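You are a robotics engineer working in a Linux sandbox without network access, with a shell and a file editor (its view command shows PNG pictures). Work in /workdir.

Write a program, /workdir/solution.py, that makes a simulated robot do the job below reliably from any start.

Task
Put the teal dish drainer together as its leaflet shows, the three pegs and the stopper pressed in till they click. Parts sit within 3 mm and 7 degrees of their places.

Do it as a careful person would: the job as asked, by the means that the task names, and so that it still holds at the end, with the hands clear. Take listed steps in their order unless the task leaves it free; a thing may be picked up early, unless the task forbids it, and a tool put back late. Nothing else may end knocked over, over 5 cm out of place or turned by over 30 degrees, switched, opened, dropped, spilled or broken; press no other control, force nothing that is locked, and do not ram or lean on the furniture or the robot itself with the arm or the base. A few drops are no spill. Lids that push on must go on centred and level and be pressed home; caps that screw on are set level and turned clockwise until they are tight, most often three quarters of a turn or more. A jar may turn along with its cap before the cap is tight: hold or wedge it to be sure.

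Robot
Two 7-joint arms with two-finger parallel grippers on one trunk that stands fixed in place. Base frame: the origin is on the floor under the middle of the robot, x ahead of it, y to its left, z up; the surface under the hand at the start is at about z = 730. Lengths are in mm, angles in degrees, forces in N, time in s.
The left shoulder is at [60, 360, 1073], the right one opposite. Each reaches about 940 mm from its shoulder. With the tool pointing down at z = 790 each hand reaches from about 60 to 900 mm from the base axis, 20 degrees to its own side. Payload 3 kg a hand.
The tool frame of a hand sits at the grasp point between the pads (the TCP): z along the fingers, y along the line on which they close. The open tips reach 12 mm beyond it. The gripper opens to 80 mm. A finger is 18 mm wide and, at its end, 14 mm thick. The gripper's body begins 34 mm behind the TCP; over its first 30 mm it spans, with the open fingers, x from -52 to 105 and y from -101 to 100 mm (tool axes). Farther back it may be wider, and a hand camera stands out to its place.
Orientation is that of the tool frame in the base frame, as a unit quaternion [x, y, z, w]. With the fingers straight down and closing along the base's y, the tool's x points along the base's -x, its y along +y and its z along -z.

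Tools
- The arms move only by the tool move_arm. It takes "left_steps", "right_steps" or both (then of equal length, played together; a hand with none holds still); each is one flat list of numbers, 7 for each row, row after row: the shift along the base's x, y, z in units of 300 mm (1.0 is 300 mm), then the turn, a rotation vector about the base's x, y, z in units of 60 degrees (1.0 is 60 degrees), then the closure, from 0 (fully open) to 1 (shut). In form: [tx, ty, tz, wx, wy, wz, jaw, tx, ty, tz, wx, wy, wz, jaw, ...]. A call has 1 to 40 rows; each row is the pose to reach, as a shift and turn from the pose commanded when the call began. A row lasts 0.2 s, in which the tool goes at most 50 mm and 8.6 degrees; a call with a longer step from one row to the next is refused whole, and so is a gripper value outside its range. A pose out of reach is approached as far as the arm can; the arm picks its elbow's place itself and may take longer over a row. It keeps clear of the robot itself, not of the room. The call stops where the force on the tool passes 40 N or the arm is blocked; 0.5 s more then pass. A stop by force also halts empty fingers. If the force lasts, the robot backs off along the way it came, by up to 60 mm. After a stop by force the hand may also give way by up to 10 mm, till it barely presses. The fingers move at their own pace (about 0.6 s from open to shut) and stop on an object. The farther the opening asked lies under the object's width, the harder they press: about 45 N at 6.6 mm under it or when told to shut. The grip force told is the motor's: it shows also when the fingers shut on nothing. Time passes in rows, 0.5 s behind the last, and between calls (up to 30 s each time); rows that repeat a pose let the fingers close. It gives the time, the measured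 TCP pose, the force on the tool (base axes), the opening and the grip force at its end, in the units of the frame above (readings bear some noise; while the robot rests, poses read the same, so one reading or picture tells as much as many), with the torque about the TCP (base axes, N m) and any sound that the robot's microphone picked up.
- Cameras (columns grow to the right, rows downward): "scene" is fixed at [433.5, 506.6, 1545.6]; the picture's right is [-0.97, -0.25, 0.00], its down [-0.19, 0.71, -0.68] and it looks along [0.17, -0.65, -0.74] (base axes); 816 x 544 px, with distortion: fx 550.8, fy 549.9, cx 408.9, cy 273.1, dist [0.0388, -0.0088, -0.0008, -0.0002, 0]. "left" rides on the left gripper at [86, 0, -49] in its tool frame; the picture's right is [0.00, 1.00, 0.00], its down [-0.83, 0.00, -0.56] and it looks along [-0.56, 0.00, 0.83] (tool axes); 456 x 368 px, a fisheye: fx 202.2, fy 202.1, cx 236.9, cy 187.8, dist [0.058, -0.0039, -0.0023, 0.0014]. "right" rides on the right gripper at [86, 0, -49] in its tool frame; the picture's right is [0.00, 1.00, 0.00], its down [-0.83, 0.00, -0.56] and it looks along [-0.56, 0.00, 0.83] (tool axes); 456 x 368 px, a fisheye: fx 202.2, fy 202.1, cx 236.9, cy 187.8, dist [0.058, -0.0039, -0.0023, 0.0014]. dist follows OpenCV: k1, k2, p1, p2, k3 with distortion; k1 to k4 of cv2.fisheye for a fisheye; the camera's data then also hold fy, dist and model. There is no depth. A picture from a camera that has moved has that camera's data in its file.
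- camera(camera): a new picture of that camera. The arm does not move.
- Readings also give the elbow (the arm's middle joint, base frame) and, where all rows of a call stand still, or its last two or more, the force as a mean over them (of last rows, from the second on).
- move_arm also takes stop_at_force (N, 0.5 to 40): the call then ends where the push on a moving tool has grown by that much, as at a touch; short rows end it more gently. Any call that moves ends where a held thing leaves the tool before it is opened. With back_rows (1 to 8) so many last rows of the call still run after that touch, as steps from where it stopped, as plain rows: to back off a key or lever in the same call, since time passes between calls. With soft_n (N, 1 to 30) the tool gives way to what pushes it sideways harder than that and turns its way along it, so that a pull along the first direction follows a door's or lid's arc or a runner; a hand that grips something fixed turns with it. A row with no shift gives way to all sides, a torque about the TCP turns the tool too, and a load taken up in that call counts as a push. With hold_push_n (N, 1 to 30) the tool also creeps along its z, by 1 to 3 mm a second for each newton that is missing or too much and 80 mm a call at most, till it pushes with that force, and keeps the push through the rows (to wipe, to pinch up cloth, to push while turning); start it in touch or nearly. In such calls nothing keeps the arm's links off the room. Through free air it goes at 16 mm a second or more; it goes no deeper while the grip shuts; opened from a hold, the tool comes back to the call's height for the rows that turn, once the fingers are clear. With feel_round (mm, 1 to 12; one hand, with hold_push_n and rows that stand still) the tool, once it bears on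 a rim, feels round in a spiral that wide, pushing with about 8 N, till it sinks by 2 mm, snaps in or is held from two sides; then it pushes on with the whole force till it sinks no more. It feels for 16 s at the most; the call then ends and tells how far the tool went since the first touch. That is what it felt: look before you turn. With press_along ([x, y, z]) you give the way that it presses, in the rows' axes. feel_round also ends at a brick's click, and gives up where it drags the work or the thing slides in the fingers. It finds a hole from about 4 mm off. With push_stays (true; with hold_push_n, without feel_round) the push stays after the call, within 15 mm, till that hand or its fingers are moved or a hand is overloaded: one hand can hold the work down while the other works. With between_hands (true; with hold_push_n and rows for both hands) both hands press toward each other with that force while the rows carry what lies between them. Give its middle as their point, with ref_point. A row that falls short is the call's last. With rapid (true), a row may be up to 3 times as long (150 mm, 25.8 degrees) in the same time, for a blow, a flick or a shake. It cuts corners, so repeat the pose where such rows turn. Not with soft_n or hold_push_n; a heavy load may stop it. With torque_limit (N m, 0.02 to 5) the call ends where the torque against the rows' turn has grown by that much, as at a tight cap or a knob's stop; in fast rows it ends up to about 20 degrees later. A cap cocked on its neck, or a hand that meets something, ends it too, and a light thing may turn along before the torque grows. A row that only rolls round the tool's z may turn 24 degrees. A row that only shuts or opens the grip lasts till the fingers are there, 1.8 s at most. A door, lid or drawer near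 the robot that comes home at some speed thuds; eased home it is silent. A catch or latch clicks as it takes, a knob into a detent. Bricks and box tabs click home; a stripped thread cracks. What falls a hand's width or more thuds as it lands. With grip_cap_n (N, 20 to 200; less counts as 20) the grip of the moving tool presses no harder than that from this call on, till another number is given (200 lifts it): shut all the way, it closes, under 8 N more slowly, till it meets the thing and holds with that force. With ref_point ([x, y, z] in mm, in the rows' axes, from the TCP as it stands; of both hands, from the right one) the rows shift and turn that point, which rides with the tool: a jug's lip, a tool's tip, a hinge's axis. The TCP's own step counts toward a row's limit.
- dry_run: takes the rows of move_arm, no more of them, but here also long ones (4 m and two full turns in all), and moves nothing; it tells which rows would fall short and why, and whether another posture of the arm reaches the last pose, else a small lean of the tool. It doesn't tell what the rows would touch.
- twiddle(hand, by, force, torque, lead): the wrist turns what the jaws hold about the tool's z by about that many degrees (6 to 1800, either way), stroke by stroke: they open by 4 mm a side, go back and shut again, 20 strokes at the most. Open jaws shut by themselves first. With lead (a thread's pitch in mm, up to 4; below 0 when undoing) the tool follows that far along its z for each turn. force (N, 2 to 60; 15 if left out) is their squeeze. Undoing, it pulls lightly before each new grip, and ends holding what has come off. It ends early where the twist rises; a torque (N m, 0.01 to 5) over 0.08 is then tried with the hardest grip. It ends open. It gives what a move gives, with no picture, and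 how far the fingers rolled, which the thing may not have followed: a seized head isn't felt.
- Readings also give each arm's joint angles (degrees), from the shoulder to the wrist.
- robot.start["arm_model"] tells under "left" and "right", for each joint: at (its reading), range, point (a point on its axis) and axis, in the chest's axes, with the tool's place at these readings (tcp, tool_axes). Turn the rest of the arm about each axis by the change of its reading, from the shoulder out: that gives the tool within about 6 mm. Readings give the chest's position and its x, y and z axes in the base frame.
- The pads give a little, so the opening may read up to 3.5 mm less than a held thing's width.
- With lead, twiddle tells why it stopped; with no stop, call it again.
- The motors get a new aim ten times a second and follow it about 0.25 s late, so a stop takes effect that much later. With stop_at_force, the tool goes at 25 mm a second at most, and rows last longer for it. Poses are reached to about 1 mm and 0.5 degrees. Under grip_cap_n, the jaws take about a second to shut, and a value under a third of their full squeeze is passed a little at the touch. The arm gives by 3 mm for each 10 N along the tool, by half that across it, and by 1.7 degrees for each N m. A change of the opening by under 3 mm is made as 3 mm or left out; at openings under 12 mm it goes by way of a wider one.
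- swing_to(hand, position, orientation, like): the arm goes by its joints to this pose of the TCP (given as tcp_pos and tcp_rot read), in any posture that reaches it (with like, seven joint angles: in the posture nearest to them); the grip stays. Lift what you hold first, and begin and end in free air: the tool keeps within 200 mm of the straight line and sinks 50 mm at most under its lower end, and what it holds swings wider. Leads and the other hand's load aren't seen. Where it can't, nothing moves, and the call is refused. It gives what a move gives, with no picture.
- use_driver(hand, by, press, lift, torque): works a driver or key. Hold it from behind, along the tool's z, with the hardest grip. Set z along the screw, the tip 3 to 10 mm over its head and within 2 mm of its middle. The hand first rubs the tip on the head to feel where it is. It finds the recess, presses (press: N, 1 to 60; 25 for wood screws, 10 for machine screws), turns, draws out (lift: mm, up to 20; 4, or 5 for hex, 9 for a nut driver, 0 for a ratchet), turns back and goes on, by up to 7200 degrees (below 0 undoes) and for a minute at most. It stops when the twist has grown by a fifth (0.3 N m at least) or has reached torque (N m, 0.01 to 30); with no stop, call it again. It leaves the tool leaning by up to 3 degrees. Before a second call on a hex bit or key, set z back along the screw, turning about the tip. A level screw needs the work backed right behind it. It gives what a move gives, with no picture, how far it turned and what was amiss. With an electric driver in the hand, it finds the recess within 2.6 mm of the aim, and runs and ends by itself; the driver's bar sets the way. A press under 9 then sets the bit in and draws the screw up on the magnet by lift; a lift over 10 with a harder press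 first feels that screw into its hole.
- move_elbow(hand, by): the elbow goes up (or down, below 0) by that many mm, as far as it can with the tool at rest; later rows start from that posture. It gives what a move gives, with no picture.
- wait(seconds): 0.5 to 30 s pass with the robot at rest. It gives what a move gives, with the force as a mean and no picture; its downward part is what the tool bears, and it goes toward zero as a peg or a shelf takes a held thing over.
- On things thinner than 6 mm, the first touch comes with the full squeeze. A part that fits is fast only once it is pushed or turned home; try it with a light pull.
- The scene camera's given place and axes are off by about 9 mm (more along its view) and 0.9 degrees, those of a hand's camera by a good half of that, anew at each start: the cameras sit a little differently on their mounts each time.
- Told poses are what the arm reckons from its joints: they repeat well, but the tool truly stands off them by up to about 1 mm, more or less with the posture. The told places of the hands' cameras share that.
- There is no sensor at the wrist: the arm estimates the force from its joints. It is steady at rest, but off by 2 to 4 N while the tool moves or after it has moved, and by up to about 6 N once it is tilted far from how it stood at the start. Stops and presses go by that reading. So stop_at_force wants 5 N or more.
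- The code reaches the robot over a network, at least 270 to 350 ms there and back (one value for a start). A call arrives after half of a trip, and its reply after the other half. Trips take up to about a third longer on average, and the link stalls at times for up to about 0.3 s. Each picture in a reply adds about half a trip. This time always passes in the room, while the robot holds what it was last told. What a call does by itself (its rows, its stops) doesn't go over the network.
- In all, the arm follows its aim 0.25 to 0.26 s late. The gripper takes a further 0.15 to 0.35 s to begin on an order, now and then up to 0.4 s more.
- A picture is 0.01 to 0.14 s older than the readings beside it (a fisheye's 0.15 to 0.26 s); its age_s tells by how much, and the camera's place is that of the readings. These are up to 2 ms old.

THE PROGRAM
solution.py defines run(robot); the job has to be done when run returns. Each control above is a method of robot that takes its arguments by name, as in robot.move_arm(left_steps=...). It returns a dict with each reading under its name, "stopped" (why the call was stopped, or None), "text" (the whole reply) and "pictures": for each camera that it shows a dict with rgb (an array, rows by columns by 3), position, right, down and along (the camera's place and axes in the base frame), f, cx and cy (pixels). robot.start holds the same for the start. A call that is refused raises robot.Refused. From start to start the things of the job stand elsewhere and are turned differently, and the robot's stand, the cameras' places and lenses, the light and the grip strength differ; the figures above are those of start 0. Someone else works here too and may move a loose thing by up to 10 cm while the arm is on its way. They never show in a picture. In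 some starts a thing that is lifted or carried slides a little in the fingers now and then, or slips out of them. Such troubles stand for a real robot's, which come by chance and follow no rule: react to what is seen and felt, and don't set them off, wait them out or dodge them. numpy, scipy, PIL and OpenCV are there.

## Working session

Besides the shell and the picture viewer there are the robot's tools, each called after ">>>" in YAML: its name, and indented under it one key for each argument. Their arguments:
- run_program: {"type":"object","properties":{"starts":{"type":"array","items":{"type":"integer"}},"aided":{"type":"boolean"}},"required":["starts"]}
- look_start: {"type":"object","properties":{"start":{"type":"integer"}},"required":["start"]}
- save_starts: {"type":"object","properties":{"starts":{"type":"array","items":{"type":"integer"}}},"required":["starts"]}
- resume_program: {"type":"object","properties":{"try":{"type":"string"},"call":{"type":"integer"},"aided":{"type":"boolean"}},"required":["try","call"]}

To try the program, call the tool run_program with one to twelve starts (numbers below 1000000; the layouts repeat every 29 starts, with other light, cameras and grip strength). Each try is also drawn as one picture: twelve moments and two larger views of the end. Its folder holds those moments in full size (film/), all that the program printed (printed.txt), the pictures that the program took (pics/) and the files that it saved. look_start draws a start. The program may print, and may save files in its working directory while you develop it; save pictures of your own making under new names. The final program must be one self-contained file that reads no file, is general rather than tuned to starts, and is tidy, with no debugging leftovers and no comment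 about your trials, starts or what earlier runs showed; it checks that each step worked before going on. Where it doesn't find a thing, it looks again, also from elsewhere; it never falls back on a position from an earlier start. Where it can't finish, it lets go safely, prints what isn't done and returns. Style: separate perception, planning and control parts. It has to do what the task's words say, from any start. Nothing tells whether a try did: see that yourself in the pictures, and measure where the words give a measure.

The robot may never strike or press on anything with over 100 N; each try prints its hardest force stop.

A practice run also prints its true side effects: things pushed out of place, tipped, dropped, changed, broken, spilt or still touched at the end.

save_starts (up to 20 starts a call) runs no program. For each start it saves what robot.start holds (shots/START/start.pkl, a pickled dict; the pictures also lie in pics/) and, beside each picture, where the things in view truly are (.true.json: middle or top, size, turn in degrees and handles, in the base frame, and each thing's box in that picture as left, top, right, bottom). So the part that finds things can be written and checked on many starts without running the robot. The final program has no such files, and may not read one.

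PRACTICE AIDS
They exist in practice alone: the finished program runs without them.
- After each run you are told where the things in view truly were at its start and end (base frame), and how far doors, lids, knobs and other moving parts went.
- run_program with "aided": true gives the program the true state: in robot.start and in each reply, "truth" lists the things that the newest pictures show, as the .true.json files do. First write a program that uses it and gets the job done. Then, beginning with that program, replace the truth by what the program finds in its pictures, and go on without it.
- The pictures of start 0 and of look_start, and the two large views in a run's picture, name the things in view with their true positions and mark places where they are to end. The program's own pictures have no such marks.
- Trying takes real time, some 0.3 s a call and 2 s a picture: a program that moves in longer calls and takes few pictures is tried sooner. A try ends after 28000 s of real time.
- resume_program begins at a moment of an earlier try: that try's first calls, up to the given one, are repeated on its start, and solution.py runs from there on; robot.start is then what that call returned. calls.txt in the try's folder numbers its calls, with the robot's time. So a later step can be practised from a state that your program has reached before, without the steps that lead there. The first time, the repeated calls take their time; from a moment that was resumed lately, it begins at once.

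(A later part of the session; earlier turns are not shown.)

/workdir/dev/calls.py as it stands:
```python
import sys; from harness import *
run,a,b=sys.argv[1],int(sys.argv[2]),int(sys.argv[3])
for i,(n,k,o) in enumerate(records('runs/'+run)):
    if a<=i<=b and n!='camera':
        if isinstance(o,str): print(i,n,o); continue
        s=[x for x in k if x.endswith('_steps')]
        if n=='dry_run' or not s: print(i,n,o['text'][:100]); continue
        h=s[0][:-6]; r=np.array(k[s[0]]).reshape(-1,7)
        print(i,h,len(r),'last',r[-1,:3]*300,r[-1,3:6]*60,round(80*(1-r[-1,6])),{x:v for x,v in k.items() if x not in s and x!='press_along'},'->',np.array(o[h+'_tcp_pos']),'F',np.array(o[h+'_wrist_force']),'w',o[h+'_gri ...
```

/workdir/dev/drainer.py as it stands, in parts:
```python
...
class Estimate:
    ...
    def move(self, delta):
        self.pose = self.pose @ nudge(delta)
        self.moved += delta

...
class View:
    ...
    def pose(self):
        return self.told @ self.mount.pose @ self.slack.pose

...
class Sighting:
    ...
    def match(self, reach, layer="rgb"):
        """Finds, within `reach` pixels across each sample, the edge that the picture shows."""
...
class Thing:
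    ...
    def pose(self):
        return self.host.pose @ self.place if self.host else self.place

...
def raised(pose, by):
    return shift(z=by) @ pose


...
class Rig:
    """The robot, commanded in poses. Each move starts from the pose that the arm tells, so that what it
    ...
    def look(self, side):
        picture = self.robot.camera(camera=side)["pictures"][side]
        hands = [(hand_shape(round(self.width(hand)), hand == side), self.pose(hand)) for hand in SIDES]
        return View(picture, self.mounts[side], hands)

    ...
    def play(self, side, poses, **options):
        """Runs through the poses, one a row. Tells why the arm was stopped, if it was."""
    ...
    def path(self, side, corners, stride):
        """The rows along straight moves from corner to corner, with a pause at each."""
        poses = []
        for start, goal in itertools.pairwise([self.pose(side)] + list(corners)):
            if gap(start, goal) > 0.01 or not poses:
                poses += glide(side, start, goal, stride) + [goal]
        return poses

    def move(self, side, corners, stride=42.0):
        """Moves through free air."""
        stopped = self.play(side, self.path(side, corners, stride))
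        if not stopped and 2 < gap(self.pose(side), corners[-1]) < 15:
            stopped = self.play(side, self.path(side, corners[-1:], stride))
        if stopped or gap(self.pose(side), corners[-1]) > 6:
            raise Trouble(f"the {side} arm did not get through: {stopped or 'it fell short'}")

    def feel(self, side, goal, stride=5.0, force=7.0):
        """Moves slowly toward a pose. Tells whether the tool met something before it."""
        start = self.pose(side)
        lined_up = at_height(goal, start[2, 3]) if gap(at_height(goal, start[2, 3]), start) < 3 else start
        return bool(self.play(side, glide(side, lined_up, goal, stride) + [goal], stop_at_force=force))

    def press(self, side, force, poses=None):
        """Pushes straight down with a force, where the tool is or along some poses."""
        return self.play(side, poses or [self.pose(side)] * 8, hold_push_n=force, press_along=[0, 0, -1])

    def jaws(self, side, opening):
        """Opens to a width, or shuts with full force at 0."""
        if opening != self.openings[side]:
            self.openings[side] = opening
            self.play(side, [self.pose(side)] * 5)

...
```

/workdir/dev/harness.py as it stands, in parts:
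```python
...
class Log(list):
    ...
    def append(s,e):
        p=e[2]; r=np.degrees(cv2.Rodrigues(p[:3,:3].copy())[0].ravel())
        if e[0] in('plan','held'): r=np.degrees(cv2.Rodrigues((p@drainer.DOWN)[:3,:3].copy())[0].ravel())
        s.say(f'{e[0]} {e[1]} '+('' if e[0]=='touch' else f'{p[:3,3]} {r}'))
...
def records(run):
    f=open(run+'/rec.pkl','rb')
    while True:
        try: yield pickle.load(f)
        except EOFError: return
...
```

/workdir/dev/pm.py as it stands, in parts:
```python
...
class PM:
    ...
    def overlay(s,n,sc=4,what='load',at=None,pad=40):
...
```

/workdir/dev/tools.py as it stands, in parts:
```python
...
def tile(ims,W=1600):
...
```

>>> run_program:
  starts: [117,101,104,106,122,118,119,116,123]
  aided: true

```text
start 117: the program ran to its end; ended at 361 s after 141 calls; force stops 0; side effects: none; picture: runs/017_start117/film.png
truly, at the start (base frame, mm): drainer base middle [557.0, 32.0, 740.0], turned -87.0 degrees; bamboo rail middle [750.0, 372.0, 739.0], turned 91.0 degrees; bamboo rail middle [748.0, 27.0, 739.0], turned -56.0 degrees; plate divider middle [541.0, 277.0, 778.0], turned -58.0 degrees; plate divider middle [575.0, 298.0, 778.0], turned -58.0 degrees; plate divider middle [609.0, 319.0, 778.0], turned -58.0 degrees; plate divider middle [643.0, 340.0, 778.0], turned -58.0 degrees; plate divider middle [677.0, 361.0, 778.0], turned -58.0 degrees; cutlery cup middle [422.0, -186.0, 772.0], turned 120.0 degrees; cup partition middle [785.0, -256.0, 786.0], turned -77.0 degrees; brush pot middle [625.0, -343.0, 760.0], turned 45.0 degrees; glass peg middle [776.0, -91.0, 783.0], turned -81.0 degrees; glass peg middle [783.0, -135.0, 783.0], turned -81.0 degrees; glass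 peg middle [790.0, -179.0, 783.0], turned -81.0 degrees; drain stopper middle [599.0, -183.0, 739.0], turned -151.0 degrees; divider block middle [609.0, 319.0, 741.0], turned -58.0 degrees
truly, at the end (base frame, mm): drainer base middle [557.0, 32.0, 740.0], turned -87.0 degrees; bamboo rail middle [750.0, 372.0, 739.0], turned 91.0 degrees; bamboo rail middle [748.0, 27.0, 739.0], turned -56.0 degrees; plate divider middle [541.0, 277.0, 778.0], turned -58.0 degrees; plate divider middle [575.0, 298.0, 778.0], turned -58.0 degrees; plate divider middle [609.0, 319.0, 778.0], turned -58.0 degrees; plate divider middle [643.0, 340.0, 778.0], turned -58.0 degrees; plate divider middle [677.0, 361.0, 778.0], turned -58.0 degrees; cutlery cup middle [422.0, -186.0, 772.0], turned 120.0 degrees; cup partition middle [785.0, -256.0, 786.0], turned -77.0 degrees; brush pot middle [625.0, -343.0, 760.0], turned 45.0 degrees; glass peg middle [776.0, -91.0, 783.0], turned -81.0 degrees; glass peg middle [783.0, -135.0, 783.0], turned -81.0 degrees; glass peg middle [790.0, -179.0, 783.0], turned -81.0 degrees; drain stopper middle [489.0, -83.0, 747.0], turned -147.0 degrees; valve cover middle [570.0, -455.0, 749.0], turned -90.0 degrees
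58 149s Trouble: the right arm did not get through: stopped in row 2 (right hand): the held thing left the tool; the commanded pose is now the measured one
101 247s Trouble: no stopper is to be seen

start 101: the program ran to its end; ended at 194 s after 83 calls; force stops 0; side effects: dr bung is still touched; picture: runs/017_start101/film.png
truly, at the start (base frame, mm): drainer base middle [607.0, 25.0, 740.0], turned -178.0 degrees; bamboo rail middle [878.0, 237.0, 739.0], turned -87.0 degrees; bamboo rail middle [884.0, -58.0, 739.0], turned -77.0 degrees; plate divider middle [662.0, 288.0, 778.0], turned -120.0 degrees; plate divider middle [697.0, 268.0, 778.0], turned -120.0 degrees; plate divider middle [731.0, 248.0, 778.0], turned -120.0 degrees; plate divider middle [766.0, 228.0, 778.0], turned -120.0 degrees; plate divider middle [801.0, 208.0, 778.0], turned -120.0 degrees; cutlery cup middle [666.0, -178.0, 772.0], turned 131.0 degrees; cup partition middle [715.0, -361.0, 786.0], turned -99.0 degrees; brush pot middle [788.0, -350.0, 760.0], turned 79.0 degrees; glass peg middle [808.0, -95.0, 783.0], turned -95.0 degrees; glass peg middle [803.0, -140.0, 783.0], turned -95.0 degrees; glass peg middle [799.0, -185.0, 783.0], turned -95.0 degrees; drain stopper middle [452.0, -150.0, 739.0], turned 21.0 degrees; slotted block middle [715.0, -361.0, 743.0], turned -99.0 degrees
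truly, at the end (base frame, mm): drainer base middle [605.0, 23.0, 740.0], turned -177.0 degrees; bamboo rail middle [878.0, 237.0, 739.0], turned -87.0 degrees; bamboo rail middle [884.0, -58.0, 739.0], turned -77.0 degrees; plate divider middle [662.0, 288.0, 778.0], turned -120.0 degrees; plate divider middle [697.0, 268.0, 778.0], turned -120.0 degrees; plate divider middle [731.0, 248.0, 778.0], turned -120.0 degrees; plate divider middle [766.0, 228.0, 778.0], turned -120.0 degrees; plate divider middle [801.0, 208.0, 778.0], turned -120.0 degrees; cutlery cup middle [666.0, -178.0, 772.0], turned 131.0 degrees; cup partition middle [715.0, -361.0, 786.0], turned -99.0 degrees; brush pot middle [788.0, -350.0, 760.0], turned 79.0 degrees; glass peg middle [808.0, -95.0, 783.0], turned -95.0 degrees; glass peg middle [803.0, -140.0, 783.0], turned -95.0 degrees; glass peg middle [799.0, -185.0, 783.0], turned -95.0 degrees; drain stopper middle [447.0, -159.0, 776.0], turned 24.0 degrees; slotted block middle [715.0, -361.0, 743.0], turned -99.0 degrees
80 183s Trouble: the stopper did not click
er.py", line 1567, in set_down
    self.travel(side, tool_at(entry + HOVER))
    ~~~~~~~~~~~^^^^^^^^^^^^^^^^^^^^^^^^^^^^^^
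  File "/workdir/dev/drainer.py", line 1485, in travel
    self.rig.move(side, corners[:-1], 30 if load else 42)
    ~~~~~~~~~~~~~^^^^^^^^^^^^^^^^^^^^^^^^^^^^^^^^^^^^^^^^
  File "/workdir/dev/drainer.py", line 1370, in move
    raise Trouble(f"the {side} arm did not get through: {stopped or 'it fell short'}")
drainer.Trouble: the right arm did not get through: it fell short

start 104: the program ran to its end; ended at 953 s after 448 calls; force stops 0; side effects: none; picture: runs/017_start104/film.png
truly, at the start (base frame, mm): drainer base middle [622.0, -24.0, 740.0], turned -104.0 degrees; bamboo rail middle [804.0, 53.0, 739.0], turned -92.0 degrees; bamboo rail middle [842.0, 30.0, 739.0], turned -90.0 degrees; plate divider middle [600.0, 224.0, 778.0], turned -77.0 degrees; plate divider middle [639.0, 233.0, 778.0], turned -77.0 degrees; plate divider middle [678.0, 243.0, 778.0], turned -77.0 degrees; plate divider middle [717.0, 252.0, 778.0], turned -77.0 degrees; plate divider middle [756.0, 261.0, 778.0], turned -77.0 degrees; cutlery cup middle [619.0, -273.0, 772.0], turned -14.0 degrees; cup partition middle [740.0, -321.0, 786.0], turned -73.0 degrees; brush pot middle [822.0, -315.0, 760.0], turned -11.0 degrees; glass peg middle [801.0, -152.0, 783.0], turned -91.0 degrees; glass peg middle [800.0, -197.0, 783.0], turned -91.0 degrees; glass peg middle [800.0, -242.0, 783.0], turned -91.0 degrees; drain stopper middle [411.0, -236.0, 739.0], turned 130.0 degrees; divider block middle [678.0, 243.0, 741.0], turned -77.0 degrees
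truly, at the end (base frame, mm): drainer base middle [623.0, -24.0, 740.0], turned -103.0 degrees; bamboo rail middle [706.0, 10.0, 746.0], turned -103.0 degrees; bamboo rail middle [628.0, 28.0, 746.0], turned -103.0 degrees; plate divider middle [680.0, 73.0, 781.0], turned -13.0 degrees; plate divider middle [673.0, 46.0, 781.0], turned -13.0 degrees; plate divider middle [667.0, 19.0, 781.0], turned -13.0 degrees; plate divider middle [660.0, -8.0, 781.0], turned -13.0 degrees; plate divider middle [654.0, -35.0, 781.0], turned -13.0 degrees; cutlery cup middle [657.0, -135.0, 779.0], turned -103.0 degrees; cup partition middle [658.0, -135.0, 791.0], turned -103.0 degrees; brush pot middle [583.0, -118.0, 767.0], turned 6.0 degrees; glass peg middle [552.0, -40.0, 785.0], turned -89.0 degrees; glass peg middle [568.0, 30.0, 785.0], turned -89.0 degrees; glass peg middle [585.0, 100.0, 785.0], turned -88.0 degrees; drain stopper middle [525.0, -116.0, 746.0], turned 132.0 degrees; valve cover middle [570.0, -505.0, 749.0], turned -90.0 degrees

start 106: the program ran to its end; ended at 960 s after 453 calls; force stops 0; side effects: none; picture: runs/017_start106/film.png
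truly, at the start (base frame, mm): drainer base middle [595.0, -71.0, 740.0], turned -176.0 degrees; bamboo rail middle [804.0, 51.0, 739.0], turned -90.0 degrees; bamboo rail middle [842.0, 30.0, 739.0], turned -90.0 degrees; plate divider middle [504.0, 217.0, 778.0], turned -126.0 degrees; plate divider middle [536.0, 193.0, 778.0], turned -126.0 degrees; plate divider middle [569.0, 170.0, 778.0], turned -126.0 degrees; plate divider middle [601.0, 146.0, 778.0], turned -126.0 degrees; plate divider middle [633.0, 123.0, 778.0], turned -126.0 degrees; cutlery cup middle [635.0, -402.0, 772.0], turned -9.0 degrees; cup partition middle [729.0, -258.0, 786.0], turned -82.0 degrees; brush pot middle [583.0, -298.0, 760.0], turned 52.0 degrees; glass peg middle [816.0, -101.0, 783.0], turned -80.0 degrees; glass peg middle [823.0, -145.0, 783.0], turned -80.0 degrees; glass peg middle [831.0, -190.0, 783.0], turned -80.0 degrees; drain stopper middle [774.0, -372.0, 739.0], turned -177.0 degrees; divider block middle [569.0, 170.0, 741.0], turned -126.0 degrees
truly, at the end (base frame, mm): drainer base middle [595.0, -72.0, 740.0], turned -176.0 degrees; bamboo rail middle [652.0, -140.0, 746.0], turned 4.0 degrees; bamboo rail middle [647.0, -61.0, 746.0], turned -176.0 degrees; plate divider middle [678.0, -99.0, 781.0], turned -86.0 degrees; plate divider middle [650.0, -101.0, 781.0], turned -86.0 degrees; plate divider middle [622.0, -103.0, 781.0], turned -86.0 degrees; plate divider middle [593.0, -105.0, 781.0], turned -86.0 degrees; plate divider middle [706.0, -97.0, 781.0], turned -86.0 degrees; cutlery cup middle [499.0, -136.0, 779.0], turned 4.0 degrees; cup partition middle [499.0, -136.0, 791.0], turned 4.0 degrees; brush pot middle [495.0, -60.0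, 767.0], turned 56.0 degrees; glass peg middle [559.0, -8.0, 785.0], turned -86.0 degrees; glass peg middle [631.0, -3.0, 785.0], turned -87.0 degrees; glass peg middle [703.0, 1.0, 785.0], turned -87.0 degrees; drain stopper middle [479.0, -5.0, 746.0], turned -173.0 degrees; valve cover middle [570.0, -505.0, 749.0], turned -90.0 degrees

start 122: the program ran to its end; ended at 448 s after 210 calls; force stops 0; side effects: none; picture: runs/017_start122/film.png
truly, at the start (base frame, mm): drainer base middle [597.0, -158.0, 740.0], turned -98.0 degrees; bamboo rail middle [841.0, -85.0, 739.0], turned -96.0 degrees; bamboo rail middle [902.0, -119.0, 739.0], turned -89.0 degrees; plate divider middle [541.0, 148.0, 778.0], turned -61.0 degrees; plate divider middle [575.0, 168.0, 778.0], turned -61.0 degrees; plate divider middle [610.0, 187.0, 778.0], turned -61.0 degrees; plate divider middle [645.0, 207.0, 778.0], turned -61.0 degrees; plate divider middle [680.0, 227.0, 778.0], turned -61.0 degrees; cutlery cup middle [588.0, -371.0, 772.0], turned 95.0 degrees; cup partition middle [849.0, -301.0, 786.0], turned -88.0 degrees; brush pot middle [724.0, -445.0, 760.0], turned -78.0 degrees; glass peg middle [776.0, -190.0, 783.0], turned -86.0 degrees; glass peg middle [779.0, -235.0, 783.0], turned -86.0 degrees; glass peg middle [783.0, -280.0, 783.0], turned -86.0 degrees; drain stopper middle [882.0, -376.0, 739.0], turned 2.0 degrees; divider block middle [610.0, 187.0, 741.0], turned -61.0 degrees
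truly, at the end (base frame, mm): drainer base middle [596.0, -158.0, 740.0], turned -99.0 degrees; bamboo rail middle [841.0, -85.0, 739.0], turned -96.0 degrees; bamboo rail middle [902.0, -119.0, 739.0], turned -89.0 degrees; plate divider middle [541.0, 148.0, 778.0], turned -61.0 degrees; plate divider middle [575.0, 168.0, 778.0], turned -61.0 degrees; plate divider middle [610.0, 187.0, 778.0], turned -61.0 degrees; plate divider middle [645.0, 207.0, 778.0], turned -61.0 degrees; plate divider middle [680.0, 227.0, 778.0], turned -61.0 degrees; cutlery cup middle [588.0, -371.0, 772.0], turned 95.0 degrees; cup partition middle [849.0, -301.0, 786.0], turned -88.0 degrees; brush pot middle [724.0, -445.0, 760.0], turned -78.0 degrees; glass peg middle [776.0, -190.0, 783.0], turned -86.0 degrees; glass peg middle [779.0, -235.0, 783.0], turned -86.0 degrees; glass peg middle [783.0, -280.0, 783.0], turned -86.0 degrees; drain stopper middle [881.0, -379.0, 739.0], turned 3.0 degrees; valve cover middle [620.0, -555.0, 749.0], turned -90.0 degrees
121 228s Trouble: the stopper does not go in
172 341s Trouble: no hand can get at the stopper

start 118: the program ran to its end; ended at 942 s after 439 calls; force stops 0; side effects: none; picture: runs/017_start118/film.png
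truly, at the start (base frame, mm): drainer base middle [584.0, -108.0, 740.0], turned -22.0 degrees; bamboo rail middle [793.0, 28.0, 739.0], turned -89.0 degrees; bamboo rail middle [832.0, 9.0, 739.0], turned -89.0 degrees; plate divider middle [624.0, 294.0, 778.0], turned -118.0 degrees; plate divider middle [659.0, 275.0, 778.0], turned -118.0 degrees; plate divider middle [695.0, 257.0, 778.0], turned -118.0 degrees; plate divider middle [730.0, 238.0, 778.0], turned -118.0 degrees; plate divider middle [765.0, 219.0, 778.0], turned -118.0 degrees; cutlery cup middle [847.0, -333.0, 772.0], turned 137.0 degrees; cup partition middle [738.0, -365.0, 786.0], turned -98.0 degrees; brush pot middle [569.0, -327.0, 760.0], turned 170.0 degrees; glass peg middle [816.0, -134.0, 783.0], turned -89.0 degrees; glass peg middle [817.0, -179.0, 783.0], turned -89.0 degrees; glass peg middle [818.0, -224.0, 783.0], turned -89.0 degrees; drain stopper middle [583.0, -409.0, 739.0], turned 24.0 degrees; divider block middle [695.0, 257.0, 741.0], turned -118.0 degrees
truly, at the end (base frame, mm): drainer base middle [584.0, -108.0, 740.0], turned -22.0 degrees; bamboo rail middle [562.0, -22.0, 746.0], turned -22.0 degrees; bamboo rail middle [533.0, -96.0, 746.0], turned -22.0 degrees; plate divider middle [495.0, -38.0, 781.0], turned -112.0 degrees; plate divider middle [521.0, -48.0, 781.0], turned -112.0 degrees; plate divider middle [573.0, -69.0, 781.0], turned -112.0 degrees; plate divider middle [548.0, -59.0, 781.0], turned -112.0 degrees; plate divider middle [600.0, -79.0, 781.0], turned -111.0 degrees; cutlery cup middle [699.0, -92.0, 779.0], turned 158.0 degrees; cup partition middle [700.0, -91.0, 791.0], turned -22.0 degrees; brush pot middle [671.0, -162.0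, 767.0], turned 163.0 degrees; glass peg middle [589.0, -182.0, 785.0], turned -82.0 degrees; glass peg middle [522.0, -155.0, 785.0], turned -82.0 degrees; glass peg middle [455.0, -128.0, 785.0], turned -82.0 degrees; drain stopper middle [660.0, -219.0, 746.0], turned 138.0 degrees; valve cover middle [570.0, -505.0, 749.0], turned -90.0 degrees

start 119: the program ran to its end; ended at 451 s after 181 calls; force stops 0; side effects: none; picture: runs/017_start119/film.png
truly, at the start (base frame, mm): drainer base middle [501.0, -27.0, 740.0], turned -180.0 degrees; bamboo rail middle [797.0, 47.0, 739.0], turned -72.0 degrees; bamboo rail middle [911.0, 241.0, 739.0], turned 79.0 degrees; plate divider middle [620.0, 279.0, 778.0], turned -106.0 degrees; plate divider middle [659.0, 268.0, 778.0], turned -106.0 degrees; plate divider middle [697.0, 257.0, 778.0], turned -106.0 degrees; plate divider middle [736.0, 246.0, 778.0], turned -106.0 degrees; plate divider middle [774.0, 235.0, 778.0], turned -106.0 degrees; cutlery cup middle [657.0, -243.0, 772.0], turned -77.0 degrees; cup partition middle [839.0, -312.0, 786.0], turned -93.0 degrees; brush pot middle [841.0, -402.0, 760.0], turned 69.0 degrees; glass peg middle [762.0, -114.0, 783.0], turned -83.0 degrees; glass peg middle [767.0, -159.0, 783.0], turned -83.0 degrees; glass peg middle [773.0, -204.0, 783.0], turned -83.0 degrees; drain stopper middle [737.0, -288.0, 739.0], turned -138.0 degrees; divider block middle [697.0, 257.0, 741.0], turned -106.0 degrees
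truly, at the end (base frame, mm): drainer base middle [500.0, -27.0, 740.0], turned -180.0 degrees; bamboo rail middle [552.0, -99.0, 746.0], turned 0.0 degrees; bamboo rail middle [981.0, 199.0, 739.0], turned 79.0 degrees; plate divider middle [620.0, 279.0, 778.0], turned -106.0 degrees; plate divider middle [659.0, 268.0, 778.0], turned -106.0 degrees; plate divider middle [697.0, 257.0, 778.0], turned -106.0 degrees; plate divider middle [736.0, 246.0, 778.0], turned -106.0 degrees; plate divider middle [774.0, 235.0, 778.0], turned -106.0 degrees; cutlery cup middle [657.0, -243.0, 772.0], turned -77.0 degrees; cup partition middle [839.0, -312.0, 786.0], turned -93.0 degrees; brush pot middle [841.0, -402.0, 760.0], turned 69.0 degrees; glass peg middle [762.0, -114.0, 783.0], turned -83.0 degrees; glass peg middle [767.0, -159.0, 783.0], turned -83.0 degrees; glass peg middle [773.0, -204.0, 783.0], turned -83.0 degrees; drain stopper middle [388.0, 47.0, 746.0], turned -90.0 degrees; valve cover middle [620.0, -505.0, 749.0], turned -90.0 degrees
101 251s Trouble: the rail is not where it was
143 347s Trouble: no hand can get at the rail

start 116: the program ran to its end; ended at 970 s after 439 calls; force stops 0; side effects: none; picture: runs/017_start116/film.png
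truly, at the start (base frame, mm): drainer base middle [490.0, -154.0, 740.0], turned -55.0 degrees; bamboo rail middle [799.0, -100.0, 739.0], turned -84.0 degrees; bamboo rail middle [719.0, -16.0, 739.0], turned -112.0 degrees; plate divider middle [520.0, 169.0, 778.0], turned -71.0 degrees; plate divider middle [558.0, 182.0, 778.0], turned -71.0 degrees; plate divider middle [596.0, 194.0, 778.0], turned -71.0 degrees; plate divider middle [634.0, 207.0, 778.0], turned -71.0 degrees; plate divider middle [672.0, 220.0, 778.0], turned -71.0 degrees; cutlery cup middle [516.0, -424.0, 772.0], turned 114.0 degrees; cup partition middle [765.0, -402.0, 786.0], turned -91.0 degrees; brush pot middle [616.0, -432.0, 760.0], turned 104.0 degrees; glass peg middle [730.0, -203.0, 783.0], turned -88.0 degrees; glass peg middle [731.0, -248.0, 783.0], turned -88.0 degrees; glass peg middle [733.0, -293.0, 783.0], turned -88.0 degrees; drain stopper middle [718.0, -478.0, 739.0], turned 29.0 degrees; divider block middle [596.0, 194.0, 741.0], turned -71.0 degrees
truly, at the end (base frame, mm): drainer base middle [490.0, -153.0, 740.0], turned -55.0 degrees; bamboo rail middle [454.0, -116.0, 746.0], turned -55.0 degrees; bamboo rail middle [520.0, -70.0, 746.0], turned -55.0 degrees; plate divider middle [519.0, -139.0, 781.0], turned -145.0 degrees; plate divider middle [504.0, -116.0, 781.0], turned -145.0 degrees; plate divider middle [487.0, -93.0, 781.0], turned -145.0 degrees; plate divider middle [472.0, -70.0, 781.0], turned -145.0 degrees; plate divider middle [455.0, -47.0, 781.0], turned -145.0 degrees; cutlery cup middle [595.0, -202.0, 779.0], turned 125.0 degrees; cup partition middle [595.0, -202.0, 791.0], turned -55.0 degrees; brush pot middle [533.0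, -246.0, 767.0], turned 48.0 degrees; glass peg middle [372.0, -99.0, 785.0], turned -86.0 degrees; glass peg middle [454.0, -217.0, 785.0], turned -85.0 degrees; glass peg middle [413.0, -158.0, 785.0], turned -85.0 degrees; drain stopper middle [493.0, -288.0, 746.0], turned 63.0 degrees; valve cover middle [570.0, -555.0, 749.0], turned -90.0 degrees

start 123: the program ran to its end; ended at 944 s after 427 calls; force stops 0; side effects: none; picture: runs/017_start123/film.png
truly, at the start (base frame, mm): drainer base middle [524.0, -134.0, 740.0], turned 2.0 degrees; bamboo rail middle [796.0, -32.0, 739.0], turned -94.0 degrees; bamboo rail middle [723.0, 262.0, 739.0], turned 37.0 degrees; plate divider middle [450.0, 152.0, 778.0], turned -66.0 degrees; plate divider middle [486.0, 168.0, 778.0], turned -66.0 degrees; plate divider middle [523.0, 185.0, 778.0], turned -66.0 degrees; plate divider middle [559.0, 201.0, 778.0], turned -66.0 degrees; plate divider middle [596.0, 218.0, 778.0], turned -66.0 degrees; cutlery cup middle [895.0, -342.0, 772.0], turned 9.0 degrees; cup partition middle [642.0, -301.0, 786.0], turned -115.0 degrees; brush pot middle [731.0, -26.0, 760.0], turned 53.0 degrees; glass peg middle [775.0, -170.0, 783.0], turned -100.0 degrees; glass peg middle [768.0, -214.0, 783.0], turned -100.0 degrees; glass peg middle [760.0, -259.0, 783.0], turned -100.0 degrees; drain stopper middle [754.0, -416.0, 739.0], turned 178.0 degrees; divider block middle [523.0, 185.0, 741.0], turned -66.0 degrees
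truly, at the end (base frame, mm): drainer base middle [525.0, -134.0, 740.0], turned 2.0 degrees; bamboo rail middle [473.0, -143.0, 746.0], turned -178.0 degrees; bamboo rail middle [470.0, -63.0, 746.0], turned 2.0 degrees; plate divider middle [416.0, -106.0, 781.0], turned -88.0 degrees; plate divider middle [444.0, -105.0, 781.0], turned -88.0 degrees; plate divider middle [471.0, -104.0, 781.0], turned -88.0 degrees; plate divider middle [500.0, -102.0, 781.0], turned -88.0 degrees; plate divider middle [528.0, -102.0, 782.0], turned -88.0 degrees; cutlery cup middle [622.0, -72.0, 779.0], turned 2.0 degrees; cup partition middle [622.0, -71.0, 791.0], turned -178.0 degrees; brush pot middle [625.0, -148.0, 767.0], turned 54.0 degrees; glass peg middle [559.0, -199.0, 785.0], turned -103.0 degrees; glass peg middle [415.0, -204.0, 785.0], turned -103.0 degrees; glass peg middle [487.0, -201.0, 785.0], turned -102.0 degrees; drain stopper middle [639.0, -204.0, 746.0], turned -178.0 degrees; valve cover middle [570.0, -555.0, 749.0], turned -90.0 degrees
```

```bash
cd /workdir; for s in 117 101 122; do echo == $s; sed -n '12,$p' runs/017_start$s/dbg.txt | grep -v '^ *File\|^    [ a-z~^]\|DRY\|\] \[.*\] \[' | cut -c1-130 | head -4;  grep 'plan\|held\|touch\|heard\|STOP\|PRINT\|placed\|track stop' runs/017_start$s/dbg.txt | cut -c1-120 | head -24; done
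```

```text
== 117
  43    90s plan ('stopper', 'right', (3.0)) [ 0.  0. 21.] [ 0. -0. 15.]
  46   129s track stopper 0.53 [-0.  -0.3 -0.2] [0. 0. 0.]
  57   147s track base 0.76 [-0.2 -0.8  0.4] [-0.  -0.   0.1]
  57   147s dheld 0.48 [-0.1 -0.2 -0.4] [ 0.1 -0.2  0. ]
  43    90s plan ('stopper', 'right', (3.0)) [ 0.  0. 21.] [ 0. -0. 15.]
  46   129s track stopper 0.53 [-0.  -0.3 -0.2] [0. 0. 0.]
  50   135s held gripped 0.29 [-0.4  0.2 -0.2] [-0.2 -0.4 21.1] [ 0.2  0.1 14.7]
  57   147s dheld 0.48 [-0.1 -0.2 -0.4] [ 0.1 -0.2  0. ]
  57   147s dheld 0.42 [ 8.1 -0.2 -7.4] [ -0.1 -11.6  -0. ]
  58   149s STOP stopped in row 2 (right hand): the held thing left the tool; the commanded pose is now the measured one
  58   149s PRINT Trouble: the right arm did not get through: stopped in row 2 (right hand): the held thing left the too
 101   247s PRINT Trouble: no stopper is to be seen
== 101
  43    88s plan ('stopper', 'right', (3.0)) [ 0.  0. 21.] [ 0. -0. 60.]
  45   122s track stopper 0.59 [ 0.3  0.7 -0.2] [0. 0. 0.]
  57   145s track base 0.76 [-0.1 -0.1 -0.1] [-0.   0.  -0.1]
  57   145s dheld 0.4 [-0.3  0.4 -0.7] [-0.1 -0.  -0. ]
  43    88s plan ('stopper', 'right', (3.0)) [ 0.  0. 21.] [ 0. -0. 60.]
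  45   122s track stopper 0.59 [ 0.3  0.7 -0.2] [0. 0. 0.]
  49   128s held gripped 0.38 [ 0.  -0.2 -0.2] [-0.1 -0.2 20.6] [ 0.3  0.3 59.7]
  57   145s dheld 0.4 [-0.3  0.4 -0.7] [-0.1 -0.  -0. ]
  57   145s dheld 0.53 [-2.5  0.2  0.8] [-0.  -1.8 -0. ]
  60   150s touch ((3.8), array([-0.1, -0. ])) 
  65   156s dheld 0.42 [-0.4 -0.3  0.8] [ 0. -0.  0.]
  65   156s dheld 0.43 [ 5.2 -0.1 -0.7] [ 0.  -5.7  0. ]
  68   162s touch ((3.5), array([ 0.2, -0.4])) 
  73   167s dheld 0.53 [-1.1  0.3  0.6] [-0.1  0.1 -0. ]
  73   167s dheld 0.5 [ 2.4  0.3 22.3] [ -0.1 -16.5  -0. ]
  76   173s touch ((2.2), array([0.4, 0.5])) 
  80   183s PRINT Trouble: the stopper did not click
== 122
  41    84s plan ('stopper', 'right', (11.5)) [ 0.  0. 21.] [  7.9 -19.   44.5]
  44   122s track stopper 0.5 [-0.3  0.4 -0.3] [0. 0. 0.]
  55   143s track base 0.7 [-0.2 -0.5 -0.1] [-0.   0.   0.2]
  55   143s dheld 0.5 [-0.   0.4 -1.4] [-0.  -0.1 -0. ]
  41    84s plan ('stopper', 'right', (11.5)) [ 0.  0. 21.] [  7.9 -19.   44.5]
  44   122s track stopper 0.5 [-0.3  0.4 -0.3] [0. 0. 0.]
  48   128s held gripped 0.17 [-0.7  0.1 -0.1] [-0.2 -0.5 20.7] [  7.8 -18.7  44.2]
  55   143s dheld 0.5 [-0.   0.4 -1.4] [-0.  -0.1 -0. ]
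  55   143s dheld 0.38 [-9.6 -0.2 -4.9] [ 0.3  9.5 -0.1]
  58   149s touch ((4.1), array([0.2, 0.2])) 
  63   154s dheld 0.51 [ 0.  -0.2  0.3] [ 0.1  0.2 -0. ]
  63   154s dheld 0.41 [-11.5   0.2  -3.7] [-0.1  6.2  0. ]
  66   160s touch ((3.7), array([ 0.7, -0.4])) 
  71   165s dheld 0.52 [ 0.2  0.5 -0.1] [ 0.  -0.1 -0. ]
  71   165s dheld 0.37 [-11.2   0.2 -17.3] [ 0.  -7.6 -0. ]
  74   171s touch ((6.3), array([-0.1,  0.3])) 
  77   172s dheld 0.49 [-0.2 -0.4 -0.1] [ 0.1  0.1 -0. ]
  77   172s dheld 0.45 [  4.1   0.4 -22.3] [-0.3 -0.1  0.1]
  80   178s touch ((3.8), array([-0.4, -0.1])) 
  85   183s dheld 0.49 [0.2 0.3 0.1] [-0.1 -0.2  0. ]
  85   183s dheld 0.34 [-11.2   0.   -3.7] [-0.   7.5  0. ]
  88   189s touch ((6.5), array([ 0.2, -0.5])) 
  91   190s dheld 0.48 [-0.3  0.3 -0. ] [-0.  -0.2  0. ]
  91   190s dheld 0.38 [-13.4   0.  -16.2] [-0.1 -3.1  0. ]
  94   196s touch ((4.0), array([ 0. , -0.1])) 
  99   201s dheld 0.51 [ 0.3 -0.7 -0.2] [ 0.3 -0.1 -0.1]
  99   201s dheld 0.38 [-11.2   0.2 -16.6] [-0.2 -1.3  0. ]
 102   206s touch ((7.2), array([1.1, 0. ])) 
```

```bash
cd /workdir
cat > dev/tr.py <<'E'
import sys; from harness import *
import glob
run,name,a,b=sys.argv[1],sys.argv[2],int(sys.argv[3]),int(sys.argv[4]); last=None
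for i,(n,k,o) in enumerate(records(glob.glob('runs/'+run+'*')[0])):
    if a<=i<=b and not isinstance(o,str) and o.get('truth') and n in('camera','start'):
        t=[(x['centre'],x['yaw'],x['tilt']) for x in o['truth'] if name in x['name']]
        if t and t!=last: print(i,k.get('camera'),t); last=t
E
./py dev/calls.py 017_start101 46 83 | cut -c1-170; ./py dev/tr.py 017_start101 stopper 0 90;  ./py dev/tr.py 017_start101 base 0 90; ./py dev/calls.py 017_start117 50 60 | cut -c1-170; ./py dev/tr.py 017_start117 stopper 0 70
```

```text
46 right 3 last [  0.1   0.7 -27.6] [ 0.2 -0.3  0.1] 44 {} -> [ 452.8 -148.5  769.4] F [ 1.2 -2.4  1. ] w 44.0  
47 right 5 last [ -0.1  -0.4 -19.9] [-0.   0.3 -0.4] 44 {'stop_at_force': 7.0} -> [ 452.9 -149.2  749.3] F [ 0.4 -1.4  1.9] w 44.0  
48 right 5 last [0. 0. 0.] [0. 0. 0.] 0 {} -> [ 452.8 -149.2  749.3] F [ 0.4 -1.4  1.8] w 21.8  
50 right 5 last [ 0.  0. 26.] [0. 0. 0.] 0 {} -> [ 452.5 -148.9  774.6] F [-0.1 -0.7 -1.7] w 21.8  
51 right 13 last [ 40.1 244.6  30. ] [-0.1 -0.   1.8] 0 {} -> [492.5  96.  805.4] F [ 2.  -3.  -1.2] w 21.8  
52 right 8 last [  0.1  -0.3 -30.2] [ 0.3 -0.   0.1] 0 {'stop_at_force': 7.0} -> [493.   94.8 774.9] F [ 0.9 -0.6  1.6] w 22.5  
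53 dry_run every row is in reach
54 left 22 last [ 159.6 -223.6  -94.5] [ -21.   -10.4 -125.7] 80 {} -> [609.4 206.4 955.8] F [-0.8  2.1  0.3] w 80.0  
55 left 7 last [ 48.1 -67.4 -28.7] [ -3.3   5.3 -37.6] 80 {} -> [657.3 139.2 927.4] F [0.9 1.2 1.5] w 80.0  
58 right 2 last [-1.8 -1.6 -3.4] [-1.7  0.8  0.1] 0 {} -> [491.1  93.3 771.6] F [ 0.9 -0.3  1.4] w 22.8  
59 right 2 last [-0.1 -0.1 -4.5] [-0.   0.3  0.1] 0 {} -> [491.1  93.5 767. ] F [ 0.3 -0.9  1.1] w 22.8  
60 right 9 last [ -0.1  -0.3 -11.4] [-0.2 -0.1 -0.4] 0 {'stop_at_force': 6} -> [490.9  93.2 761.4] F [ 0.2 -1.5  1.1] w 22.8  stopped in row 6 (right hand): the force on 
61 right 8 last [0. 0. 0.] [0. 0. 0.] 0 {'hold_push_n': 10} -> [491.3  93.8 761.3] F [-1.1 -3.3  9.4] w 22.8  
62 right 4 last [ 0.   0.  15.3] [0. 0. 0.] 0 {} -> [491.1  93.1 772.2] F [ 0.5 -2.2 -1.1] w 22.8  
63 right 2 last [0.2 0.7 4.4] [0. 0. 0.] 0 {} -> [491.4  94.2 776.6] F [ 0.9 -1.8 -1.5] w 22.8  
66 right 2 last [-0.5 -1.3 -4.5] [ 0.3 -0.2  0.1] 0 {} -> [490.5  92.3 771.9] F [ 1.8 -1.   1.2] w 22.8  
67 right 2 last [ 0.4  0.6 -4.3] [-0.   0.4  0.1] 0 {} -> [490.9  93.6 768.2] F [ 0.9 -1.8  1.1] w 22.8  
68 right 9 last [ -0.   -0.7 -12.1] [-0.2 -0.1  0.1] 0 {'stop_at_force': 6} -> [491.1  92.5 761.6] F [ 1.2 -0.7  1.1] w 22.8  stopped in row 8 (right hand): the force on 
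69 right 8 last [0. 0. 0.] [0. 0. 0.] 0 {'hold_push_n': 10} -> [491.4  92.9 761.3] F [-0.2 -1.7 11.2] w 22.8  
70 right 4 last [ 0.   0.  15.8] [0. 0. 0.] 0 {} -> [490.6  92.5 773.3] F [ 0.1 -0.6 -1.8] w 22.8  
71 right 2 last [0.8 0.4 3.8] [ 0.1 -0.1  0. ] 0 {} -> [492.   93.1 776.8] F [-0.4 -1.3 -1.5] w 22.8  
74 right 2 last [-1.7 -0.5 -3.8] [ 0.  -0.1 -0.2] 0 {} -> [490.1  92.4 772.9] F [ 0.2 -0.6  0.7] w 22.8  
75 right 2 last [ 0.2  0.2 -4.4] [ 0.  -0.1 -0.2] 0 {} -> [489.8  92.2 768.8] F [ 0.1 -1.5  0.5] w 22.8  
76 right 9 last [  0.5   0.4 -11.8] [0.1 0.3 0.2] 0 {'stop_at_force': 6} -> [490.7  93.1 761.2] F [ 0.6 -1.3  1.1] w 22.8  stopped in row 7 (right hand): the force on the
77 right 8 last [0. 0. 0.] [0. 0. 0.] 0 {'hold_push_n': 10} -> [491.4  93.6 761.4] F [-1.1 -3.1  9.8] w 22.8  
78 right 8 last [0. 0. 0.] [0. 0. 0.] 0 {'hold_push_n': 20} -> [493.   96.4 758.9] F [ 2.   1.4 17.6] w 22.8  
79 right 8 last [0. 0. 0.] [0. 0. 0.] 0 {'hold_push_n': 30} -> [493.5  98.  755.3] F [-0.4 -2.1 30. ] w 23.0  
80 right 8 last [0. 0. 0.] [0. 0. 0.] 0 {'hold_push_n': 30} -> [493.6  97.9 755.3] F [ 0.6 -0.9 30.1] w 22.8  
81 left 22 last [-159.2  223.8   94.7] [ 23.2  -5.  125.3] 80 {} -> [ 497.2  362.6 1021.1] F [0.5 0.  0.9] w 80.0  
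82 left 7 last [-47.2  67.4  28.9] [ 2.1  5.7 38.1] 80 {} -> [ 450.4  430.1 1050.2] F [ 0.8 -0.1  0.3] w 80.0  
83 right 13 last [ -42.8 -250.4   45. ] [-0.9  0.9 -2.1] 0 {} -> [ 447.9 -158.   784.4] F [1.3 0.5 0.2] w 22.8  
0 None [([452.0, -150.0, 739.0], 21.0, 0)]
49 right [([452.0, -150.0, 740.0], 21.0, 0)]
56 right [([492.0, 94.0, 765.0], 23.0, 0)]
64 right [([491.0, 93.0, 767.0], 23.0, 2)]
72 right [([491.0, 92.0, 767.0], 23.0, 2)]
0 None [([607.0, 25.0, 740.0], -178.0, 0)]
51 right 5 last [ 0.  0. 26.] [0. 0. 0.] 0 {} -> [ 599.9 -184.2  775.5] F [ 0.4 -2.6  1.8] w 21.7  
52 right 8 last [-110.    99.9   29.7] [-0.  -0.   3.1] 0 {} -> [489.6 -84.6 804.9] F [-0.8  1.1 -1.2] w 21.7  
53 right 7 last [  0.3   0.3 -29.7] [ 0.2 -0.1 -0.3] 0 {'stop_at_force': 7.0} -> [490.1 -83.9 776. ] F [-0.3 -0.4  2.9] w 22.4  
54 dry_run every row is in reach
55 left 14 last [-107.2 -428.4 -122.4] [ -6.4 -24.5 -29.5] 80 {} -> [342.1   1.8 927.1] F [-1.2  1.5  1.1] w 80.0  
58 right 2 last [-0.9 -0.3 -5.9] [-0.1  0.5  0.2] 0 {} -> [489.5 -84.6 769.9] F [0.4 0.1 3.8] w 0.0  stopped in row 2 (right hand): the held thing left the tool;
59 left 14 last [107.6 428.1 122.7] [ 6.5 24.5 29.6] 80 {} -> [ 449.7  430.2 1049.9] F [-2.1  0.6  0.4] w 80.0  
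60 right 14 last [ -39.5 -345.4  280. ] [ -0.2  -0.1 -17.9] 0 {} -> [ 450.3 -429.9 1049.2] F [1.3 0.3 1.3] w 0.0  
0 None [([599.0, -183.0, 739.0], -151.0, 0)]
50 right [([599.0, -184.0, 740.0], -151.0, 0)]
56 right [([489.0, -83.0, 766.0], -148.0, 0)]
62 left [([489.0, -83.0, 747.0], -147.0, 0)]
```

```bash
cd /workdir && cat > dev/summ.py <<'E'
import sys,re,glob
for d in sorted(glob.glob(f'/workdir/runs/{sys.argv[1]}_start*')):
    if len(sys.argv)>2 and d.split('start')[1] not in sys.argv[2:]: continue
    out=''; A=None; L=open(d+'/dbg.txt').read().split('\n')
    for l in L:
        m=re.match(r' *(\d+) +(\d+)s (.*)',l)
        if not m: continue
        n,t,r=m.groups()
        if r.startswith('plan'):
            k=re.findall(r"'(.*?)', '(.*?)', \((.*?)\)",r)[0]; out+=f' |{n} {k[0][:3]} {k[1][0]}{k[2]}'
        elif r.startswith('touch'): out+=' t'+re.findall(r'\(\((.*?)\)',r)[0]
        elif r.startswith('dheld'):
            s=float(r.split()[1])
            if A is None: A=s
            else:
                if s-A>.08: out+=f' SLID@{n}({A},{r[6:]})'
                elif A<.55 and 'sto' not in out[-30:]: out+=f' weak{A}'
                A=None
        elif r.startswith('placed'):
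            v=[float(x) for x in re.findall(r'-?\d+\.\d*',r)]
            if v[0]<.6 or max(map(abs,v[1:3]))>1.5 or abs(v[3])>2 or max(map(abs,v[4:]))>2: out+=' '+re.sub(' +',' ',r)
        elif r.startswith('track'):
            s=float(re.findall(r'\d\.\d+',r)[0]); v=[float(x) for x in re.findall(r'-?\d+\.\d*',r)][1:]
            if s<.55 or max(map(abs,v[:2]))>2: out+=f' @{n}'+re.sub(' +',' ',r[5:r.index(']')+1])
        elif r.startswith(('PRINT','STOP','REFUSED','Traceback','cpu','NOTE')): out+=f' @{n} '+r[:90]
        elif r.startswith('heard') and 'snap' not in r: out+=f' @{n} '+r
    print(d.split('/')[-1],out,'\n')
E
python3 dev/summ.py 017 104 106 118 116 123 119
```

```text
017_start104  |47 sto r3.0 @50 stopper 0.54 [-1.3 -0.2 -0.1] SLID@61(0.41,0.5 [-1.  -0.1 -0.1] [-0.   3.9  0. ]) t6.2 weak0.43 t5.1 |82 DRA l2.0 |93 rai r4.3 t-0.2 |118 DRA l3.1 |131 rai r3.7 t-0.6 |156 div l3.2 t-0.5 |184 div l3.8 t-0.6 |211 div l3.8 t-0.5 |238 div l5.3 t-0.5 |266 div l5.0 t0.1 |291 peg r2.5 weak0.54 t2.2 placed 0.68 [ 1.7 -0.2 -0.5] [ 0. -0.5 0. ] |318 peg r2.5 t1.7 |347 peg r3.1 t2.1 |374 bru r3.0 t-0.0 |398 cut r3.0 t0.0 |423 par r2.8 t2.1 placed 0.71 [ 0.1 -0.2 3. ] [ 0.1 -0.3 -0.2] @448 cpu 59 mem 297 

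017_start106  |45 sto r3.0 t1.0 |71 DRA l2.1 |83 rai l5.3 t-0.7 |112 DRA l3.5 |125 rai l3.3 t0.5 |151 div r4.3 t-0.4 |177 div l4.2 t0.1 |202 div l4.4 t0.2 |227 div l3.6 t0.1 |253 div l3.2 t0.4 |278 peg r4.1 t2.2 |304 peg r4.3 weak0.54 t12.2 placed 0.66 [ 0.8 -0.4 -2.2] [-0.6 0. 0. ] |329 peg r3.7 t2.1 |355 bru r2.5 t0.3 |381 cut r2.5 t7.5 t7.6 t7.6 t0.2 |427 par r4.2 t1.2 @453 cpu 54 mem 288 

017_start116  |43 sto r3.2 @45 stopper 0.52 [ 0.2 0.5 -0.2] t2.3 |68 rai r4.1 t-0.3 |95 DRA r2.0 |107 rai r2.6 t-0.6 |136 div l3.3 t-0.2 |164 div l3.8 t-0.0 |190 div l3.8 t0.2 |218 div l3.8 t-0.4 |245 div l3.5 t-0.2 |272 peg r2.5 t12.7 |298 peg r2.5 t1.8 placed 0.74 [0.2 0.4 2.5] [ 0.1 -0.6 0. ] |326 peg r2.5 t1.8 placed 0.82 [-0. 0.4 2.5] [-1. -1. 0.] |351 bru r2.8 t0.2 |375 cut r2.7 @377 cutlery cup 0.53 [-1.1 -0.5 -0.1] t8.7 t8.2 t-0.2 |413 par r2.8 t1.4 @439 cpu 52 mem 283 

017_start118  |45 sto r4.3 @48 stopper 0.52 [ 0.1 -0.1 -0.2] t3.7 placed 0.51 [ 0.2 0.2 -0.3] [ 0.8 -0.3 0. ] |72 DRA l2.0 |83 rai l4.4 t-0.1 |108 DRA l3.1 |119 rai l3.2 t-0.4 |145 div l2.9 t-0.3 |172 div l4.1 t-0.5 |199 div l3.4 t0.4 |226 div l3.0 t-0.2 |255 div l3.0 t-0.1 |282 peg r3.1 t1.9 placed 0.8 [-0.4 -0.2 2.1] [-0.2 -1.6 -0. ] |310 peg r3.5 t2.5 |339 peg r4.0 t2.1 placed 0.76 [-1. -0. -2.9] [ 0.8 -0.2 -0. ] |365 bru r2.5 t0.2 |390 cut r4.1 t0.8 |414 par r3.1 t1.1 @439 cpu 55 mem 287 

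017_start119  |43 sto r3.8 t4.2 |73 rai l6.3 t-0.8 |98 DRA l7.0 @101 rail 0.02 [-6.7 3.5 -0. ] @101 PRINT Trouble: the rail is not where it was @143 PRINT Trouble: no hand can get at the rail @181 cpu 89 mem 297 

017_start123  |42 sto r3.0 @44 stopper 0.52 [ 1.1 -0.1 -0.2] t1.0 placed 0.52 [-0.1 -1.2 0.9] [-2. -1. 0.] |68 rai l4.0 t-0.1 |93 DRA l5.8 |105 rai l3.2 t-0.3 |132 div l3.0 t-0.6 |159 div l3.5 t-0.7 |187 div l3.5 t-0.5 |214 div l5.6 t-0.2 |241 div l6.8 t-0.5 |269 peg r2.5 t2.2 placed 0.77 [-0.5 0.1 2.2] [ 1. -0.7 0. ] |297 peg r2.5 t1.5 |324 peg r2.5 t2.0 |350 bru r2.5 t0.5 |375 cut r5.9 @377 cutlery cup 0.53 [ 0.7 0.3 -0.7] t0.0 |401 par r3.0 t1.9 @427 cpu 53 mem 286 
```

```bash
cd /workdir && cat > solution.py <<'E'
import sys; sys.path.insert(0,'/workdir/dev')
from drainer import *
np.set_printoptions(precision=1,suppress=True)
def run(robot):
    r=Rig(robot); s='right'; r.openings[s]=0
    def p(t): print(t,r.pose(s)[:3,3],np.array(r.readings[s+'_wrist_force']),r.readings.get('heard'),r.readings['time_s'],str(r.readings['stopped'])[:230])
    r.feel(s,raised(r.pose(s),-11),1.6,6); p('touch')
    r.play(s,[r.pose(s)]*8,hold_push_n=12,feel_round=4,press_along=[0,0,-1]); p('round'); print(r.readings['text'][-500:])
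    r.press(s,22); p('press')
    r.press(s,30); p('press')
    r.jaws(s,28); r.move(s,[raised(r.pose(s),60)]); r.look(s)
E
```

```text
(no output)
```

>>> resume_program:
  try: "017_start101"
  call: 59

```text
start 101: the program ran to its end; ended at 179 s after 8 calls; force stops 0; side effects: none; picture: runs/018_start101/film.png
truly, at the start (base frame, mm): drainer base middle [607.0, 25.0, 740.0], turned -178.0 degrees; bamboo rail middle [878.0, 237.0, 739.0], turned -87.0 degrees; bamboo rail middle [884.0, -58.0, 739.0], turned -77.0 degrees; plate divider middle [662.0, 288.0, 778.0], turned -120.0 degrees; plate divider middle [697.0, 268.0, 778.0], turned -120.0 degrees; plate divider middle [731.0, 248.0, 778.0], turned -120.0 degrees; plate divider middle [766.0, 228.0, 778.0], turned -120.0 degrees; plate divider middle [801.0, 208.0, 778.0], turned -120.0 degrees; cutlery cup middle [666.0, -178.0, 772.0], turned 131.0 degrees; cup partition middle [715.0, -361.0, 786.0], turned -99.0 degrees; brush pot middle [788.0, -350.0, 760.0], turned 79.0 degrees; glass peg middle [808.0, -95.0, 783.0], turned -95.0 degrees; glass peg middle [803.0, -140.0, 783.0], turned -95.0 degrees; glass peg middle [799.0, -185.0, 783.0], turned -95.0 degrees; drain stopper middle [452.0, -150.0, 739.0], turned 21.0 degrees; slotted block middle [715.0, -361.0, 743.0], turned -99.0 degrees
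truly, at the end (base frame, mm): drainer base middle [601.0, 25.0, 740.0], turned -177.0 degrees; bamboo rail middle [878.0, 237.0, 739.0], turned -87.0 degrees; bamboo rail middle [884.0, -58.0, 739.0], turned -77.0 degrees; plate divider middle [662.0, 288.0, 778.0], turned -120.0 degrees; plate divider middle [697.0, 268.0, 778.0], turned -120.0 degrees; plate divider middle [731.0, 248.0, 778.0], turned -120.0 degrees; plate divider middle [766.0, 228.0, 778.0], turned -120.0 degrees; plate divider middle [801.0, 208.0, 778.0], turned -120.0 degrees; cutlery cup middle [666.0, -178.0, 772.0], turned 131.0 degrees; cup partition middle [715.0, -361.0, 786.0], turned -99.0 degrees; brush pot middle [788.0, -350.0, 760.0], turned 79.0 degrees; glass peg middle [808.0, -95.0, 783.0], turned -95.0 degrees; glass peg middle [803.0, -140.0, 783.0], turned -95.0 degrees; glass peg middle [799.0, -185.0, 783.0], turned -95.0 degrees; drain stopper middle [485.0, 94.0, 746.0], turned 25.0 degrees; divider block middle [731.0, 248.0, 741.0], turned -120.0 degrees
touch [491.3  93.3 761.6] [ 0.8 -1.   1.8] None 150.4 stopped in row 5 (right hand): the force on the tool changed by as much as was asked; the commanded pose now lies on the row's line, as far along as the tool got
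round [486.3  95.2 757.1] [ -0.4 -10.6  11.1] None 167.8 None

right_wrist_force: [-0.4, -10.6, 11.1]
right_mean force: [0.9, -2.32, 8.46]
right_torque: [0.22, 0.12, 0.03]
right_grip_width: 22.8
right_finger_force: 36.8
right_joint angles: [36.0, 42.9, 10.9, 106.3, -14.2, 34.1, -6.0]
right_elbow: [273.0, -186.0, 1248.9]
right joints allow a turn about the tool's z of: [160.0, -230.0]
the right tool went since the first touch: [-4.8, 1.4, -4.5]
chest position: [-0.2, -0.1, 1072.9]
chest axes: [[1.0, 0.0, 0.0002], [0.0, 1.0, 0.0002], [-0.0002, -0.0002, 1.0]]
press [486.2  95.2 755.8] [ -3.3 -12.9  22.4] snap 170.2 None
press [486.3  95.5 755.6] [ -5.8 -15.7  30.7] None 172.7 None
```

```bash
cd /workdir && cat > /tmp/s.py <<'E'
from pm import *
ims=[]
for run,ns in (('017_start101',(45,49,56)),('017_start122',(48,54)),('017_start117',(50,))):
    P=PM(run)
    for n in ns: ims.append(P.overlay(n,6,'load' if n>45 else 'stopper',pad=50))
cv2.imwrite('v/pm.png',tile(ims,1300))
E
./py /tmp/s.py
```

```text
(no output)
```

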